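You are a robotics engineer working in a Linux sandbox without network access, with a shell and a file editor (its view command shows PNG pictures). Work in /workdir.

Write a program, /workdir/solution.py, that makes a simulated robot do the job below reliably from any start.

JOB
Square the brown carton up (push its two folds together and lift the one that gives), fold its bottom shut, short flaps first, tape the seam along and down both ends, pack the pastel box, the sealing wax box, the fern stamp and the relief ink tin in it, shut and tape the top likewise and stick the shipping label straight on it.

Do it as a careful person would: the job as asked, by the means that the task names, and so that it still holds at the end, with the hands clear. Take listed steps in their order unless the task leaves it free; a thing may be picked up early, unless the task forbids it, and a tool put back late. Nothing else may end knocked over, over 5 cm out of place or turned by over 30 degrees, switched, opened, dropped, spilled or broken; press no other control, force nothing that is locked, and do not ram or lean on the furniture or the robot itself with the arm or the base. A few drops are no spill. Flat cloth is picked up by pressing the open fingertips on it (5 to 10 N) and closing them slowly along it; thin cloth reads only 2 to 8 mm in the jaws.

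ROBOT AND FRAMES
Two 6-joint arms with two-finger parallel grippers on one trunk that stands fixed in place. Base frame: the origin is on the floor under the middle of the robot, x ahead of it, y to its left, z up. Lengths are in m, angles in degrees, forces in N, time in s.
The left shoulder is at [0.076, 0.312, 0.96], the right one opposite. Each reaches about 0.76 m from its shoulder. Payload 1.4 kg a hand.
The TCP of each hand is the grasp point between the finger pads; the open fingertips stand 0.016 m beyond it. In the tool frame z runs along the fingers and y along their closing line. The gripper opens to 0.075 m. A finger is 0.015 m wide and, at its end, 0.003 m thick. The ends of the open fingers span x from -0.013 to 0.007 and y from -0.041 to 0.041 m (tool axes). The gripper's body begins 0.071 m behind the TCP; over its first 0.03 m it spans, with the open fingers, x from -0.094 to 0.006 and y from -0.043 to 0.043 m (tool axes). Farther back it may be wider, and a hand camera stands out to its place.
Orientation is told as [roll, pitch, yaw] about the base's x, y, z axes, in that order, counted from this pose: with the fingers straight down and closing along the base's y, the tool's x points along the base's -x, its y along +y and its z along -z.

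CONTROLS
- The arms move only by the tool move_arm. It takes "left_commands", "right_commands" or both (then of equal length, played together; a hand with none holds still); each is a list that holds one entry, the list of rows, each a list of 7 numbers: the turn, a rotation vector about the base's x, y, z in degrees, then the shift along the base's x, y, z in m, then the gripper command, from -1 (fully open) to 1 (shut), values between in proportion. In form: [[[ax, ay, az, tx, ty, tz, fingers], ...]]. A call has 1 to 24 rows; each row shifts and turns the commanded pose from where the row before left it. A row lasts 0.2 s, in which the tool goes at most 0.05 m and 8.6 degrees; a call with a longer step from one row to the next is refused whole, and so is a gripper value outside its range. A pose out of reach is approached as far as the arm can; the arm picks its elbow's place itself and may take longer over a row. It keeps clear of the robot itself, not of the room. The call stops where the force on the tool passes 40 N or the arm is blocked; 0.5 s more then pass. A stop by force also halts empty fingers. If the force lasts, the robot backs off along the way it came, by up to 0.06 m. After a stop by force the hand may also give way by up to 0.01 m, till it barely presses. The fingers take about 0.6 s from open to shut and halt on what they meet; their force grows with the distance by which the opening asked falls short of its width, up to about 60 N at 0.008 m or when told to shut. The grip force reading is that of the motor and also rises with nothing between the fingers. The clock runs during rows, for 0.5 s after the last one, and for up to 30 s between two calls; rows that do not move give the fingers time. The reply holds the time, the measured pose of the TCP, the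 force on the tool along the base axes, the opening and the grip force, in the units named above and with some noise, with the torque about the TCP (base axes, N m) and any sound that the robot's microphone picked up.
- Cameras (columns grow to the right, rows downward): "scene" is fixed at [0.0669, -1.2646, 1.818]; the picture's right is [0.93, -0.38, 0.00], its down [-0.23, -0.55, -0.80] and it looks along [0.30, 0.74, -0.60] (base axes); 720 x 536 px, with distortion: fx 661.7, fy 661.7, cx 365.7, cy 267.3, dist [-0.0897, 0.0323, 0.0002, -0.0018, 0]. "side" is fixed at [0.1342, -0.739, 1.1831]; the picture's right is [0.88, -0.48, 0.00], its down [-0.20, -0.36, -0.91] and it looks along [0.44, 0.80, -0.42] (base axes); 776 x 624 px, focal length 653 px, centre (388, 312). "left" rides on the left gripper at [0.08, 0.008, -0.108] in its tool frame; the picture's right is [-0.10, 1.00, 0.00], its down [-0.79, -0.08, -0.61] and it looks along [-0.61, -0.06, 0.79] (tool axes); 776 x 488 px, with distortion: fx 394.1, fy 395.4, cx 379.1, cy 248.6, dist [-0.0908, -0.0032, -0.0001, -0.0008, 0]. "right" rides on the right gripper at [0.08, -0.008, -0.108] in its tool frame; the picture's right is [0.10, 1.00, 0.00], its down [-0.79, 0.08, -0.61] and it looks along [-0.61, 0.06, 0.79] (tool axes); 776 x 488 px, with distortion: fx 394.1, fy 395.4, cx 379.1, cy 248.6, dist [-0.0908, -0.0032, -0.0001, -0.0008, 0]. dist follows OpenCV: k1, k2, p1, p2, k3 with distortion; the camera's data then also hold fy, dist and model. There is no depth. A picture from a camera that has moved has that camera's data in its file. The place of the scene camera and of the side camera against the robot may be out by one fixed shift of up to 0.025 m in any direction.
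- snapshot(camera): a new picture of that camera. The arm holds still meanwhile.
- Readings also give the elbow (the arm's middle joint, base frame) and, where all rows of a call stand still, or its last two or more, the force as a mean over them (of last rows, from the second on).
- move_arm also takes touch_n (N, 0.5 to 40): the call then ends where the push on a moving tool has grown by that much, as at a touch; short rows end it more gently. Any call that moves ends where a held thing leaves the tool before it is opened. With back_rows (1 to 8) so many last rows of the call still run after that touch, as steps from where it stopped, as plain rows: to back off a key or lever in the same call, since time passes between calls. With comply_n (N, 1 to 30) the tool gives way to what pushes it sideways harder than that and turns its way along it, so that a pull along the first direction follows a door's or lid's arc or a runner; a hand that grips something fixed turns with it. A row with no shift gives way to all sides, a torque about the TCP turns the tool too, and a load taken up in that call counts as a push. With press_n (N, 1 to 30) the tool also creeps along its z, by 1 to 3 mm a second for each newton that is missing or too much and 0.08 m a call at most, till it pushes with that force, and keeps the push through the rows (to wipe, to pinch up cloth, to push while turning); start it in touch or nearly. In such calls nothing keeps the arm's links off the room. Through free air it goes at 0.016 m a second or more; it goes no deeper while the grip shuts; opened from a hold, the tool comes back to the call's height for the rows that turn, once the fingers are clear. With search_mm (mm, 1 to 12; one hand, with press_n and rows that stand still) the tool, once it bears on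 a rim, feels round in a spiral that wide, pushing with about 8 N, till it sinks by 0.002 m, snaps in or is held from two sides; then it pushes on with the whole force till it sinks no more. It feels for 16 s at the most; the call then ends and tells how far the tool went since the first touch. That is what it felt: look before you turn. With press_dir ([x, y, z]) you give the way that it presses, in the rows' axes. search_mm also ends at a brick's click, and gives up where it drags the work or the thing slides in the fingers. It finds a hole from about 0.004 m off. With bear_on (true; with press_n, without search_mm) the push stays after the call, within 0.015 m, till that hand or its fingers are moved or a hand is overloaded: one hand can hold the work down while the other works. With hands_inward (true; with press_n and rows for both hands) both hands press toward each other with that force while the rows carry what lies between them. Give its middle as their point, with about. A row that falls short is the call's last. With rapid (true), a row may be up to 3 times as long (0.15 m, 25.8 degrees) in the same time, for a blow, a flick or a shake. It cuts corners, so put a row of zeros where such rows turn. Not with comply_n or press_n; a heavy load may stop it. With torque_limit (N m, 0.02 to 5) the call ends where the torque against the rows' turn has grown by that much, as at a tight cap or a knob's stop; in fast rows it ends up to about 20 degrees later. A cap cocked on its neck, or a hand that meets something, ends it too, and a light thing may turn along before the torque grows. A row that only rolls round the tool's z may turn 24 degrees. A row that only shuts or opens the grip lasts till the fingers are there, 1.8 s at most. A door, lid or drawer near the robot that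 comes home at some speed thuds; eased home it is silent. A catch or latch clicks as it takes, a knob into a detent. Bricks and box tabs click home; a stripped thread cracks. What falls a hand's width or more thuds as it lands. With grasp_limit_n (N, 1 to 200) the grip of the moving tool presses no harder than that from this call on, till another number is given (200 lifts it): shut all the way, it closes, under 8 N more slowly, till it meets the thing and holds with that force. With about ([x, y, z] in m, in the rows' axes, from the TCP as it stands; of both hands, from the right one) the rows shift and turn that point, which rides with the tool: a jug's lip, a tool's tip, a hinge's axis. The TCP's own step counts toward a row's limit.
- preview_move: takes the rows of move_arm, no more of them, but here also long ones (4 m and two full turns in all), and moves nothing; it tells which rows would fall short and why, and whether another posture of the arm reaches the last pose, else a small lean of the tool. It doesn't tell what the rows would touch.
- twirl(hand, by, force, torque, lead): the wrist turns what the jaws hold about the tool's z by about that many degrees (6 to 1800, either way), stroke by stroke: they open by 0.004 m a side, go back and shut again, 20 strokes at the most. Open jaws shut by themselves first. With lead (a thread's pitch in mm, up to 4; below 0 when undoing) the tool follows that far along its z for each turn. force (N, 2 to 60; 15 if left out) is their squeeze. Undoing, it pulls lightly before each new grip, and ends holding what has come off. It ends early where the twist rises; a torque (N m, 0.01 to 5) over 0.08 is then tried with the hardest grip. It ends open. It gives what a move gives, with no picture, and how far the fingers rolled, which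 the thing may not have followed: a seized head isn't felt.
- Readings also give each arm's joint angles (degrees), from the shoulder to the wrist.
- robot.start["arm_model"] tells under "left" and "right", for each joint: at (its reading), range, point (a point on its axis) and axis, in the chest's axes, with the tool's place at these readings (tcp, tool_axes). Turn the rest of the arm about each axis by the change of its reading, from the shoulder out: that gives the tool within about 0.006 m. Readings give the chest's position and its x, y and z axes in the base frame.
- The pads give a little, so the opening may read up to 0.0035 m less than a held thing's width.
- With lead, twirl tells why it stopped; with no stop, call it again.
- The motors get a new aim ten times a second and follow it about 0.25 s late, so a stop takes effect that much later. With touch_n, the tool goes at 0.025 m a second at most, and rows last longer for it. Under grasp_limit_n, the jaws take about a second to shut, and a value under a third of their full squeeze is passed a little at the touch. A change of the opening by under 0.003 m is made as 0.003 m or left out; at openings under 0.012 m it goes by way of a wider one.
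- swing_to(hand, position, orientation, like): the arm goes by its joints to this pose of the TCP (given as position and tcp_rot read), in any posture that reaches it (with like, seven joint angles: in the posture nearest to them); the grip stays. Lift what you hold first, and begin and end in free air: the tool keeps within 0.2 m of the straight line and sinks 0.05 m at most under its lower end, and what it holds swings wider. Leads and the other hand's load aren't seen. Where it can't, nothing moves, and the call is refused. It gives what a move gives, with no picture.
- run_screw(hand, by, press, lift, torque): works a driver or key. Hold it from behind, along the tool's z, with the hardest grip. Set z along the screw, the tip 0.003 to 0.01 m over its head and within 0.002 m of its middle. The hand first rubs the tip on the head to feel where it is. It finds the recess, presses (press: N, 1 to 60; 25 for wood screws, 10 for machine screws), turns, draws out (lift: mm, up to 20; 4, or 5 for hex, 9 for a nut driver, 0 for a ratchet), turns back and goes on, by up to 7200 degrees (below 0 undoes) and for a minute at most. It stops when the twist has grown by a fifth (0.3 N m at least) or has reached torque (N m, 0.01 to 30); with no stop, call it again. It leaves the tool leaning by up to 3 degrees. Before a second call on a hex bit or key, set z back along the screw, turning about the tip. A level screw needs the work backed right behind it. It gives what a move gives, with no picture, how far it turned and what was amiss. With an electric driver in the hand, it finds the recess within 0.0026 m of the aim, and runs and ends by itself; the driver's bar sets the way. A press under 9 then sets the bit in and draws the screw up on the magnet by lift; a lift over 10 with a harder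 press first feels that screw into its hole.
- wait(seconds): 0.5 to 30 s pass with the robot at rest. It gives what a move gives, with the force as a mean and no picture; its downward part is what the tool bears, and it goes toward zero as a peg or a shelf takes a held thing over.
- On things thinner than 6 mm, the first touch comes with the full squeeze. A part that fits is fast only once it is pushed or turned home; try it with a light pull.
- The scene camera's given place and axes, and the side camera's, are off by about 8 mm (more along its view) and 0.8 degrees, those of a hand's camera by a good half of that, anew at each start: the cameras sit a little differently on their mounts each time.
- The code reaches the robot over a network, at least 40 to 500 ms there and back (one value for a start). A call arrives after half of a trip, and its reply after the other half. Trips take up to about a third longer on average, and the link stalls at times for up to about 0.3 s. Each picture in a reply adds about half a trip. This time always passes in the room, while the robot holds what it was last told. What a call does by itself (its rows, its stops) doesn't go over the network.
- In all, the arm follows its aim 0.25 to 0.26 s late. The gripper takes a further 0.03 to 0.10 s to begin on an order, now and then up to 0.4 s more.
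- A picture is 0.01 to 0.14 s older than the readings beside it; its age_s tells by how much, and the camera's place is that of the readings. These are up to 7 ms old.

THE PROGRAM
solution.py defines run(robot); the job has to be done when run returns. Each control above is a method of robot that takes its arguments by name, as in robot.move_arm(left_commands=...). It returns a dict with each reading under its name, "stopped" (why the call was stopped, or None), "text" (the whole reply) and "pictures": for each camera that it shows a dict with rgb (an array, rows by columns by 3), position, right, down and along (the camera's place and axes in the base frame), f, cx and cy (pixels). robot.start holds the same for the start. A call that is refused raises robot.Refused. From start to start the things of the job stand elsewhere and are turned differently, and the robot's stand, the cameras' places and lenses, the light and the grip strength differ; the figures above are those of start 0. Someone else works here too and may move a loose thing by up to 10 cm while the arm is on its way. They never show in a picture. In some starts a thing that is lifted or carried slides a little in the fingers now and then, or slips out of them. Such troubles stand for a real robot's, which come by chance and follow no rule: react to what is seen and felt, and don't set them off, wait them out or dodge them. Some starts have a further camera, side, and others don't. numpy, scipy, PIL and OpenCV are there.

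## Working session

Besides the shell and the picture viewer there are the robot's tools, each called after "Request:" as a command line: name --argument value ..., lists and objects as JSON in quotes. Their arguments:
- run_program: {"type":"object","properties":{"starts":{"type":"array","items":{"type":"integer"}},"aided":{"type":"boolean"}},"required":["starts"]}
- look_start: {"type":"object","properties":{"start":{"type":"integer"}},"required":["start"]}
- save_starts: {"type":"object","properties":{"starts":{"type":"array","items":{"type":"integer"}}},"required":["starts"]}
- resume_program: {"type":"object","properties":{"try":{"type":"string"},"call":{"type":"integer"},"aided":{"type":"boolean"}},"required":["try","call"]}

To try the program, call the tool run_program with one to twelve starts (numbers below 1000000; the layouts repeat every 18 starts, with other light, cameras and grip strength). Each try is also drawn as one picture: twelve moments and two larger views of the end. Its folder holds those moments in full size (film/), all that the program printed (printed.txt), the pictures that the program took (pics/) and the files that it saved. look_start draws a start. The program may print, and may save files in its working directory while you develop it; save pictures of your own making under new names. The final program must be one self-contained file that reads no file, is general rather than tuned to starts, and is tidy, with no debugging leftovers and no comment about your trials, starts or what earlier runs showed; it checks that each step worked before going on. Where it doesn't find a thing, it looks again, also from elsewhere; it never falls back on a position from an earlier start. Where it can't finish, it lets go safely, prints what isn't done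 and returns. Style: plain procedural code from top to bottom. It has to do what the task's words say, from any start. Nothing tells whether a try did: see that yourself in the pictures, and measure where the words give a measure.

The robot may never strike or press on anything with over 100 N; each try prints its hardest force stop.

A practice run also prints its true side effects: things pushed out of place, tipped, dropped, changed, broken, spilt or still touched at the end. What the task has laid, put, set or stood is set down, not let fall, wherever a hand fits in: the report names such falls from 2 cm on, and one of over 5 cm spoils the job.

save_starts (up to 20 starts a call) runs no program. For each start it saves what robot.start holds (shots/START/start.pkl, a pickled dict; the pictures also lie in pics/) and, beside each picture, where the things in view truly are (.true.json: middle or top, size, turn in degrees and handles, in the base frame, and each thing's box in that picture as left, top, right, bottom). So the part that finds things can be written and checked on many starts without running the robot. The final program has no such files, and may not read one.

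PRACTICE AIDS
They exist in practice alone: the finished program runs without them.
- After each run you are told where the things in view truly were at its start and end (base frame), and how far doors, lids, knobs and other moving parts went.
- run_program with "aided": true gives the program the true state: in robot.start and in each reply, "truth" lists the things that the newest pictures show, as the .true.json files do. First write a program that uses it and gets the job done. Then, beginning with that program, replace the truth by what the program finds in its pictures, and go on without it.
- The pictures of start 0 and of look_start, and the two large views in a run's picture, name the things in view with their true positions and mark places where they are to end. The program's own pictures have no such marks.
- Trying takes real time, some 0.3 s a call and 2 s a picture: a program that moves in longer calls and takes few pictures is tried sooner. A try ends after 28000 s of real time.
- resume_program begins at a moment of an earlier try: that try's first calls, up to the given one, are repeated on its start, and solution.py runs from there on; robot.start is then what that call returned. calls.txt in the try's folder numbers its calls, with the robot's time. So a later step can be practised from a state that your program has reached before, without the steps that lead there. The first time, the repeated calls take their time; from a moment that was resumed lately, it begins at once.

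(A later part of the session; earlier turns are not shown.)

```bash
cd /workdir; wc -l p/*.py; nproc
```

```text
   470 p/1_motion.py
   355 p/2_vision.py
   268 p/3_finding.py
   159 p/4_goods.py
   439 p/5_carton.py
   258 p/6_tape.py
   187 p/7_pack.py
   101 p/8_run.py
    99 p/9_dev.py
  2336 total
2
```

```bash
cd /workdir; cat p/1_motion.py
```

```text
"""Makes up a carton, packs it, tapes it shut and labels it, with two soft arms.

Lengths are in m, angles in degrees, forces in N.  A pose is (position, rotation matrix) and may carry a
third entry, the force that the hand is to exert.  A spot is (x, y, yaw) on the table.  Most helpers take
stacks of their arguments too, so that many candidates can be rated at once.
"""
import itertools
import re
from functools import partial
from types import SimpleNamespace

import cv2
import numpy as np
from scipy.optimize import least_squares
from scipy.spatial.transform import Rotation

X, Y, Z = np.eye(3)
ZERO = np.zeros(3)
TABLE = 0.72
SIDE = {"left": 1, "right": -1}
OTHER = {"left": "right", "right": "left"}
g = SimpleNamespace()  # the robot, its last reply and all that is known of the scene


class Trouble(Exception):
    """A step did not work."""


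class GiveUp(Exception):
    """A step did not work in several tries."""


# ---------------------------------------------------------------- geometry

SKEW = np.array([np.cross(np.eye(3), axis).ravel() for axis in np.eye(3)])
DOWN = np.diag([-1.0, 1.0, -1.0])


def sind(a):
    return np.sin(np.radians(a))


def cosd(a):
    return np.cos(np.radians(a))


def wrap(a, period=360):
    return (a + period / 2) % period - period / 2


def vector(x, y, z):
    return np.stack(np.broadcast_arrays(x, y, z), -1).astype(float)


def norm(v):
    return np.linalg.norm(v, axis=-1)


def unit(v):
    return v / norm(v)[..., None]


def azimuth(v):
    return np.degrees(np.arctan2(v[..., 1], v[..., 0]))


def rot(v):
    """Rotation matrix of a rotation vector."""
    v = np.radians(v)
    a, k = norm(v)[..., None, None] / np.pi, (v @ SKEW).reshape(v.shape[:-1] + (3, 3))
    return np.eye(3) + np.sinc(a) * k + 0.5 * np.sinc(a / 2) ** 2 * k @ k


def about(axis, angle):
    return rot(np.multiply.outer(angle, axis))


def rotvec(R):
    return Rotation.from_matrix(R).as_rotvec(degrees=True)


def apply(R, v):
    return (R @ np.asarray(v, float)[..., None])[..., 0]


def axes(z, y):
    z = unit(z)
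    y = unit(y - z * (y * z).sum(-1)[..., None])
    return np.stack([np.cross(y, z), y, z], -1)


def leaning(heading, lean, roll=0):
    """The tool pointing toward a heading, leaning from the vertical; roll 0 has the camera underneath."""
    return about(Z, heading) @ about(-Y, lean) @ DOWN @ about(-Z, roll)


def with_point(P, R, point=(0, 0, 0.016), push=ZERO):
    """The pose that brings a point of the tool, as a rule the fingertips, to P."""
    return P - apply(R, point), R, push


def origin(spot):
    return np.asarray(spot) * [1, 1, 0] + TABLE * Z


def place(spot, pose):
    """A pose given in the frame of a spot, in the base frame."""
    T = about(Z, np.asarray(spot)[..., 2])
    p, R = origin(spot) + apply(T, pose[0]), T @ pose[1]
    shape = np.broadcast_shapes(p.shape[:-1], R.shape[:-2])
    push = apply(T, pose[2] if len(pose) > 2 else ZERO)
    return np.broadcast_to(p, shape + (3,)), np.broadcast_to(R, shape + (3, 3)), push


def raised(pose, height):
    return pose[0] + height * Z, pose[1]


def at(spot, point):
    return origin(spot) + apply(about(Z, np.asarray(spot)[..., 2]), point)


def beside(spot, x, y, turn=0):
    """A spot given in the frame of another."""
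    return at(spot, vector(x, y, 0)) * [1, 1, 0] + vector(0, 0, np.asarray(spot)[..., 2] + turn)


def within(spot, P):
    return (P - origin(spot)) @ about(Z, spot[2])


def block(spot, middle, half):
    """A solid, (middle, axes, half sizes), that stands square in the frame of a spot."""
    return at(spot, middle), about(Z, spot[2]), np.array(half)


def distance(P, solids):
    """Signed distance of points from the nearest solid."""
    best = np.full(P.shape[:-1], 1.0)
    for middle, R, half in solids:
        d = np.abs((P - middle) @ R) - half
        best = np.minimum(best, norm(np.maximum(d, 0)) + np.minimum(d.max(-1), 0))
    return best


# ---------------------------------------------------------------- the arms

LOW = np.array([-148, -88, 44, -88, 2, -118.0])
HIGH = np.array([173, 118, 175, 88, 178, 118.0])
STIFFNESS = np.array([80, 80, 80, 10, 10, 10.0])  # N m per radian
FRICTION = np.array([0.25, 0.85, 0.5, 0.62, 0.52, 0.4])  # how far each joint trails its aim
MOST_GIVE = 16.5  # the arm counts as blocked where the tool trails its aim by some 20 degrees
LIFTS = [(0, 0, 0), (7, 0, 0), (14, 0, 0), (24, 0, 0), (0, 12, 0), (0, 0, 25), (14, 14, 0), (14, 0, 30), (0, 25, 25),
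         (38, 0, 0), (25, 25, 15)]  # turns of shoulder, elbow and wrist that raise the hand
EMPTY = (0, ZERO, 0.014 * Z)  # a hand's load: weight, centre of gravity, working point
FINGER_BALLS = np.array([(0, 0.001, 0.011, 0.006), (-0.004, 0.002, -0.004, 0.009), (-0.012, 0.002, -0.025, 0.016),
                         (-0.035, 0, -0.05, 0.024)])  # x, y from the pad, z, radius
HAND_BALLS = np.array([
    (-0.07, 0, -0.065, 0.03), (-0.02, 0.02, -0.08, 0.03), (-0.02, -0.02, -0.08, 0.03), (-0.068, 0.02, -0.085, 0.03),
    (-0.068, -0.02, -0.085, 0.03), (-0.044, 0, -0.125, 0.035), (-0.044, 0, -0.166, 0.04),
    (0.03, 0, -0.118, 0.015), (0.085, 0.012, -0.113, 0.022), (0.085, -0.012, -0.113, 0.022)])
KNEE = np.r_[np.zeros(6), 0.05, 0.037, 0.025, 0.012, 0]  # how far the forearm stands out from the line of its joints
TRUNK = [(np.array([0.02, 0, 0.86]), np.eye(3), np.array([0.142, 0.42, 0.034])),
         (np.array([-0.02, 0, 1.0]), np.eye(3), np.array([0.06, 0.06, 0.6]))]


def shoulder(hand):
    return np.array([0.06, 0.3 * SIDE[hand], 0.96])


def inverse(hand, p, R):
    """Joint angles of the ideal arm for a pose."""
    s, z = -SIDE[hand], R[..., 2]
    wrist = p - 0.1664 * z - 0.044 * R[..., 0] - shoulder(hand)
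    out = unit(wrist * [1, 1, 0])
    swing = np.arcsin(np.clip(out[..., 0] * z[..., 1] - out[..., 1] * z[..., 0], -1, 1))
    pitch = np.arctan2(-z[..., 2], (z * out).sum(-1))
    under = -np.sin(pitch)[..., None] * out - np.cos(pitch)[..., None] * Z
    roll = np.arctan2(-(R[..., 1] * under).sum(-1), (R[..., 0] * under).sum(-1))
    r = norm(wrist[..., :2]) - 0.074 * np.cos(pitch) - 0.02
    h = wrist[..., 2] + 0.074 * np.sin(pitch)
    upper, fore = 0.264, np.hypot(0.245, 0.06)
    bend = np.arccos(np.clip((r * r + h * h - upper ** 2 - fore ** 2) / (2 * upper * fore), -1, 1))
    q2 = np.arctan2(r, h) - np.arctan2(fore * np.sin(bend), upper + fore * np.cos(bend))
    q3 = bend + np.arctan2(0.06, 0.245)
    q = [s * np.radians(azimuth(out)), q2, q3, pitch - q2 - q3 + np.pi / 2, np.pi / 2 - s * swing, s * roll]
    return np.degrees(np.stack(q, -1))


def forward(hand, q):
    """Pose of the ideal arm's tool, and the place and the axis of each joint."""
    s = -SIDE[hand]
    spins = np.array([s * Z, Y, Y, Y, -s * Z, s * X])
    links = [(0.02, 0, 0), (0, 0, 0.264), (0.245, 0, 0.06), (0.074, 0, 0), ZERO, (0.1664, 0, -0.044)]
    turns = rot(spins * (q - [0, 0, 90, 0, 90, 0])[..., None])
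    p, R, places, pins = shoulder(hand) + 0 * q[..., :3], np.eye(3), [], []
    for i in range(6):
        R = R @ turns[..., i, :, :]
        places.append(p)
        pins.append(R @ spins[i])
        p = p + R @ links[i]
    return p, R @ np.c_[-Z, Y, X], np.stack(places, -2), np.stack(pins, -2)


def joint_error(arm, q, weight=0):
    """True less read joint angles: fixed offsets, and the give of three joints under the arm's weight."""
    slope = q[..., 1] + q[..., 2] - 90
    wrist = (1.3 + 0.24 * weight) * cosd(slope + q[..., 3])
    elbow = wrist + (20 + weight) * (0.245 * cosd(slope) + 0.06 * sind(slope))
    upper = elbow + (32 + weight) * 0.264 * sind(q[..., 1])
    return arm["offset"] + np.stack([upper - 8, elbow - 5, wrist], -1) * arm["give"] @ np.eye(6)[1:4]


def joints_for(hand, p, R, *_):
    """What the joints read when the tool is truly at a pose."""
    arm = g.arm[hand]
    q = inverse(hand, p - arm["shift"], R)
    return q - joint_error(arm, q - arm["offset"], g.load[hand][0])


def pose_of(hand, q):
    """The tool's true pose when the joints read q."""
    p, R, _, _ = forward(hand, q + joint_error(g.arm[hand], q, g.load[hand][0]))
    return p + g.arm[hand]["shift"], R


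def slack(q):
    """Degrees left to the nearest joint limit."""
    return np.minimum((q - LOW) * [1, 1, 0.7, 1, 1, 1], HIGH - q).min(-1)


def ease(hand, pose):
    return slack(joints_for(hand, *pose))


def read_pose(hand):
    R = Rotation.from_euler("xyz", g.reply[hand + "_tcp_rot"], degrees=True).as_matrix()
    return np.array(g.reply[hand + "_position"]), R @ DOWN


def joints(hand):
    return inverse(hand, *read_pose(hand))


def measured(hand):
    return pose_of(hand, joints(hand))


def point_of(hand, point=(0, 0, 0.016)):
    p, R = measured(hand)
    return p + R @ point


def opening(hand):
    return g.reply[hand + "_grip_width"]


def lever(hand, q, point):
    """Joint torques per newton of force at a point of the tool."""
    p, R, places, pins = forward(hand, q)
    return np.cross(pins, p + R @ point - places)


def force(hand):
    """The force that the hand exerts at its working point, reckoned from how far the joints give."""
    q = joints(hand)
    weight, middle, point = g.load[hand]
    give = np.radians(inverse(hand, *g.command[hand]) - q - 0.7 * FRICTION * g.way[hand])
    torque = give * STIFFNESS - weight * lever(hand, q, middle)[:, 2]
    trust = 1 / (FRICTION * STIFFNESS)
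    return np.linalg.lstsq(lever(hand, q, point) * trust[:, None], torque * trust, rcond=None)[0]


def balls(hand, pose, width=None):
    """The arm, the fingers, the hand and what it carries as balls: their middles and their radii."""
    p, R, shift = pose[0], pose[1], g.arm[hand]["shift"]
    finger = FINGER_BALLS + [0, (g.jaws[hand] if width is None else width) / 2, 0, 0]
    held = np.vstack([finger, finger * [1, -1, 1, 1], HAND_BALLS, g.carried[hand]])
    _, _, places, pins = forward(hand, inverse(hand, p - shift, R))
    share = np.maximum(0, 1 - np.abs(np.linspace(1, 3, 11)[:, None] - np.arange(6)))
    knee = np.cross(unit(places[..., 3:4, :] - places[..., 2:3, :]), pins[..., 2:3, :])
    middles = [share @ places + shift + KNEE[:, None] * knee, p[..., None, :] + held[:, :3] @ np.swapaxes(R, -1, -2)]
    return np.concatenate(middles, -2), np.r_[np.full(11, 0.045), held[:, 3]]


def apart(a, b):
    return (norm(a[0][..., :, None, :] - b[0][..., None, :, :]) - a[1][:, None] - b[1]).min((-1, -2))


def clearance(hand, pose, solids, other=None, touched=(), width=None):
    """Least gap between an arm and the solids, the trunk, itself and the balls of the other arm.

    The fingers may meet the touched solids, and the rest may come close to them.
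    """
    P, r = balls(hand, pose, width)
    gaps = [(distance(P, solids) - r).min(-1),
            np.delete(distance(P, touched) - r, np.s_[11:19], -1).min(-1) + 0.008,
            (distance(P, TRUNK) - r - np.clip(0.06 - 1.5 * r, -0.005, 0.013))[..., 5:].min(-1),
            apart((P[..., :5, :], r[:5]), (P[..., 19:, :], r[19:])) - 0.015]
    return np.min(np.broadcast_arrays(*gaps, 1 if other is None else apart((P, r), other)), 0)


def rate(moments, solids, touched=(), width=None):
    """How well moments, each with a pose for one hand or both, suit the arms: up to 10, under 0 not at all."""
    score = 10
    for moment in moments:
        for hand, pose in moment.items():
            other = balls("right", moment["right"], width) if hand == "left" and "right" in moment else None
            gap = clearance(hand, pose, solids, other, touched, width)
            score = np.minimum(score, np.minimum(ease(hand, pose) - 2, 500 * (gap - 0.002)))
    return score


def options(*ranges):
    """All combinations of values, as one array for each range."""
    return np.array(list(itertools.product(*ranges)), float).T


# ---------------------------------------------------------------- moving

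def aim(hand, p, R, push):
    """The command under which the soft arm comes to a pose and pushes there with a force."""
    q = joints_for(hand, p, R)
    weight, middle, point = g.load[hand]
    g.way[hand] = np.clip(g.way[hand] + (q - g.q[hand]) / 0.12, -1, 1)
    g.trim[hand] = g.trim[hand] * np.exp(-np.abs(q - g.q[hand]).max() / 15)
    g.q[hand] = q
    sag = np.degrees(weight * lever(hand, q, middle)[:, 2] / STIFFNESS)
    give = np.degrees(lever(hand, q, point) @ push / STIFFNESS)
    give *= min(1, MOST_GIVE / (norm((sag + give) @ forward(hand, q)[3]) + 1e-9))
    q = q + sag + give + g.trim[hand][0] + (FRICTION + g.trim[hand][1]) * g.way[hand]
    return forward(hand, np.clip(q, LOW + [1, 1, -6, 1, 1, 1], HIGH - 1))[:2]


def send(commands, **options):
    """Plays lists of commanded poses, one list a hand."""
    rows = {hand: [] for hand in commands}
    for poses in zip(*commands.values()):
        steps = [np.r_[rotvec(R @ g.command[hand][1].T), p - g.command[hand][0]]
                 for hand, (p, R) in zip(commands, poses)]
        parts = 1 + int(max(max(norm(step[:3]) / 8.4, norm(step[3:]) / 0.048) for step in steps))
        for hand, step, pose in zip(commands, steps, poses):
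            rows[hand] += [[*map(float, step / parts), float(1 - g.jaws[hand] / 0.0375)]] * parts
            g.command[hand] = pose
    for i in range(0, len(rows[hand]), 24):
        g.reply = g.robot.move_arm(**{hand + "_commands": [rows[hand][i:i + 24]] for hand in rows}, **options)
        text = g.reply["text"]
        g.heard += re.findall(r"\b(?:rip|snap)\b", text)
        g.astray |= {hand for hand in rows if hand + " hand out of reach" in text}
        misses = re.findall(r"short by ([\d.]+) m and ([\d.]+) degrees", text)
        if g.reply["stopped"] or any(float(shift) > 0.012 or float(turn) > 5 for shift, turn in misses):
            g.astray |= set(rows)
            for hand in SIDE if g.reply["stopped"] else rows:
                g.command[hand], g.want[hand], g.q[hand] = read_pose(hand), (*measured(hand), ZERO), joints(hand)
            raise Trouble("an arm fell short of its way: " + str(g.reply["stopped"] or "out of reach"))


def go(left=None, right=None, step=0.04, turn=7.0, rows=1, by_joints=False, jaws=None, **options):
    """Moves one hand or both through a pose or a list of poses, with the jaws at the given openings."""
    paths = {hand: path if isinstance(path, list) else [path]
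             for hand, path in (("left", left), ("right", right)) if path is not None}
    for hand in jaws or {}:
        paths.setdefault(hand, [g.want[hand]] * max(map(len, paths.values()), default=1))
    if min(ease(hand, pose) for hand in paths for pose in paths[hand]) < -6:
        raise Trouble("a pose is out of reach")
    g.jaws.update(jaws or {})
    commands = {hand: [] for hand in paths}
    for goals in zip(*paths.values()):
        legs = [(hand, g.want[hand], (*goal, ZERO)[:3]) for hand, goal in zip(paths, goals)]
        count = max(max(norm(rotvec(b[1] @ a[1].T)) / turn, norm(b[0] - a[0]) / step) for _, a, b in legs)
        count = max(rows, int(np.ceil(count - 1e-6)))
        for hand, a, b in legs:
            spin, qa, qb = rotvec(b[1] @ a[1].T), joints_for(hand, *a), joints_for(hand, *b)
            for s in np.arange(1, count + 1) / count:
                straight = a[0] + s * (b[0] - a[0]), rot(s * spin) @ a[1]
                pose = pose_of(hand, qa + s * (qb - qa)) if by_joints else straight
                commands[hand].append(aim(hand, *pose, a[2] + s * (b[2] - a[2])))
            g.want[hand] = b
    send(commands, **options)


def settle(*hands, within=0.002):
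    """Trims the joints' aim and their friction, in equal shares, till hands in free air are where they should be."""
    for _ in range(3):
        off = [hand for hand in hands if norm(measured(hand)[0] - g.want[hand][0]) > within]
        if not off:
            return
        for hand in off:
            error = g.q[hand] - joints(hand)
            large = np.abs(error) > 0.1
            g.trim[hand] = g.trim[hand] + large * error / 2 * [np.ones(6), g.way[hand]]
            g.way[hand] = np.where(large, np.sign(error), g.way[hand])
        go(**{hand: g.want[hand] for hand in off})


def rejoin(hand):
    """After a row has fallen short, the commanded pose is unknown: in free air this makes it known again."""
    g.command[hand] = p, R = read_pose(hand)
    angles = Rotation.from_matrix(R @ DOWN).as_euler("xyz", degrees=True)
    try:
        g.reply = g.robot.swing_to(hand=hand, position=p.tolist(), orientation=angles.tolist(),
                                   like=list(g.reply[hand + "_joint angles"]))
        g.astray.remove(hand)
    except g.robot.Refused:
        g.command[hand] = forward(hand, joints(hand) + 0.7 * FRICTION * g.way[hand])[:2]
    g.trim[hand] = np.zeros((2, 6))
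    go(**{hand: g.want[hand]})


def back_off(hand, reach=0.06, solids=None, other=None):
    """Draws a hand out of the work along the freest straight way."""
    p, R = g.want[hand][:2]
    ways = reach * unit(options(*[(-1, -0.5, 0, 0.5, 1)] * 2, (0.15, 0.6, 1.5)).T)
    poses = p + ways[:, None] * np.linspace(0.25, 1, 4)[:, None], R
    other = balls(OTHER[hand], other or measured(OTHER[hand]))
    gaps = np.array([clearance(hand, poses, [solid], other) for solid in solids or everything()])
    score = np.minimum(gaps, 0.03).sum((0, 2)) + 2 * np.minimum(gaps.min(0), 0.01).sum(1)
    score += 0.02 * np.minimum(ease(hand, poses), 2).min(1) + 0.1 * ways @ (Z - R[:, 2] + SIDE[hand] * Y)
    go(**{hand: (p + ways[score.argmax()], R)}, step=0.02)


def route(hand, goal, solids, other):
    """The safest way by the joints to a pose: (gap that it lacks, poses on the way)."""
    ends = joints_for(hand, *g.want[hand]), joints_for(hand, *goal)
    times = np.r_[np.linspace(0, 1, 7), np.linspace(1, 2, 24), np.linspace(2, 3, 7)]
    for count in (1, 4, len(LIFTS)):
        lifts = np.array(list(itertools.product(LIFTS[:count], repeat=2)))
        corners = np.repeat([np.repeat(ends, 2, 0)], len(lifts), 0)
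        corners[:, 1:3, 1:4] = np.maximum(corners[:, 1:3, 1:4] - lifts, LOW[1:4] + 3)
        p, R = pose_of(hand, np.maximum(0, 1 - np.abs(times[:, None] - np.arange(4))) @ corners)
        gap = clearance(hand, (p, R), solids, other)
        need = np.minimum(gap[0, 0] + 0.15 * norm(p - p[0, 0]), gap[0, -1] + 0.15 * norm(p - p[0, -1])) - 0.004
        lack = np.maximum(np.minimum(need, 0.035) - gap, 0).max(1)
        best = np.argmin(lack + 1e-5 * lifts.sum((1, 2)))
        if lack[best] < 0.001:
            break
    return lack[best], [pose_of(hand, q) for q in corners[best, 1:3]] + [goal]


def travel(jaws=None, **goals):
    """Takes hands to poses through free air, over all that stands on the table, one after the other."""
    solids = everything()
    plans = []
    for order in itertools.permutations(goals):
        poses, ways = dict(g.want), []
        for hand in order:
            ways.append((hand, *route(hand, goals[hand], solids, balls(OTHER[hand], poses[OTHER[hand]]))))
            poses[hand] = goals[hand]
        plans.append(ways)
    for hand, _, path in min(plans, key=lambda ways: max(way[1] for way in ways)):
        if norm(path[0][0] - g.want[hand][0]) > 0.002:
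            go(**{hand: path[:1]}, by_joints=True)
        go(**{hand: path[1:]}, by_joints=True, jaws={hand: (jaws or g.jaws).get(hand, g.jaws[hand])})
        if hand in g.astray:
            rejoin(hand)


def begin(robot):
    g.robot, g.reply = robot, robot.start
    g.arm = {hand: {"offset": np.zeros(6), "give": np.array([0.1, 0.15, 0.15]), "shift": ZERO,
                    "mount": np.zeros(6)} for hand in SIDE}
    g.load, g.carried = dict.fromkeys(SIDE, EMPTY), dict.fromkeys(SIDE, np.zeros((0, 4)))
    g.command = {hand: read_pose(hand) for hand in SIDE}
    g.want = {hand: (*measured(hand), ZERO) for hand in SIDE}
    g.q, g.jaws = {hand: joints(hand) for hand in SIDE}, dict.fromkeys(SIDE, 0.075)
    g.way, g.trim = dict.fromkeys(SIDE, np.zeros(6)), dict.fromkeys(SIDE, np.zeros((2, 6)))
    g.scene_error, g.cast = np.zeros(6), {}
    g.table = g.board = g.carton = g.gun = g.grip = g.held = g.feeder = g.label = None
    g.goods, g.states, g.astray, g.heard, g.labelled = {}, [{}], set(), [], False
```

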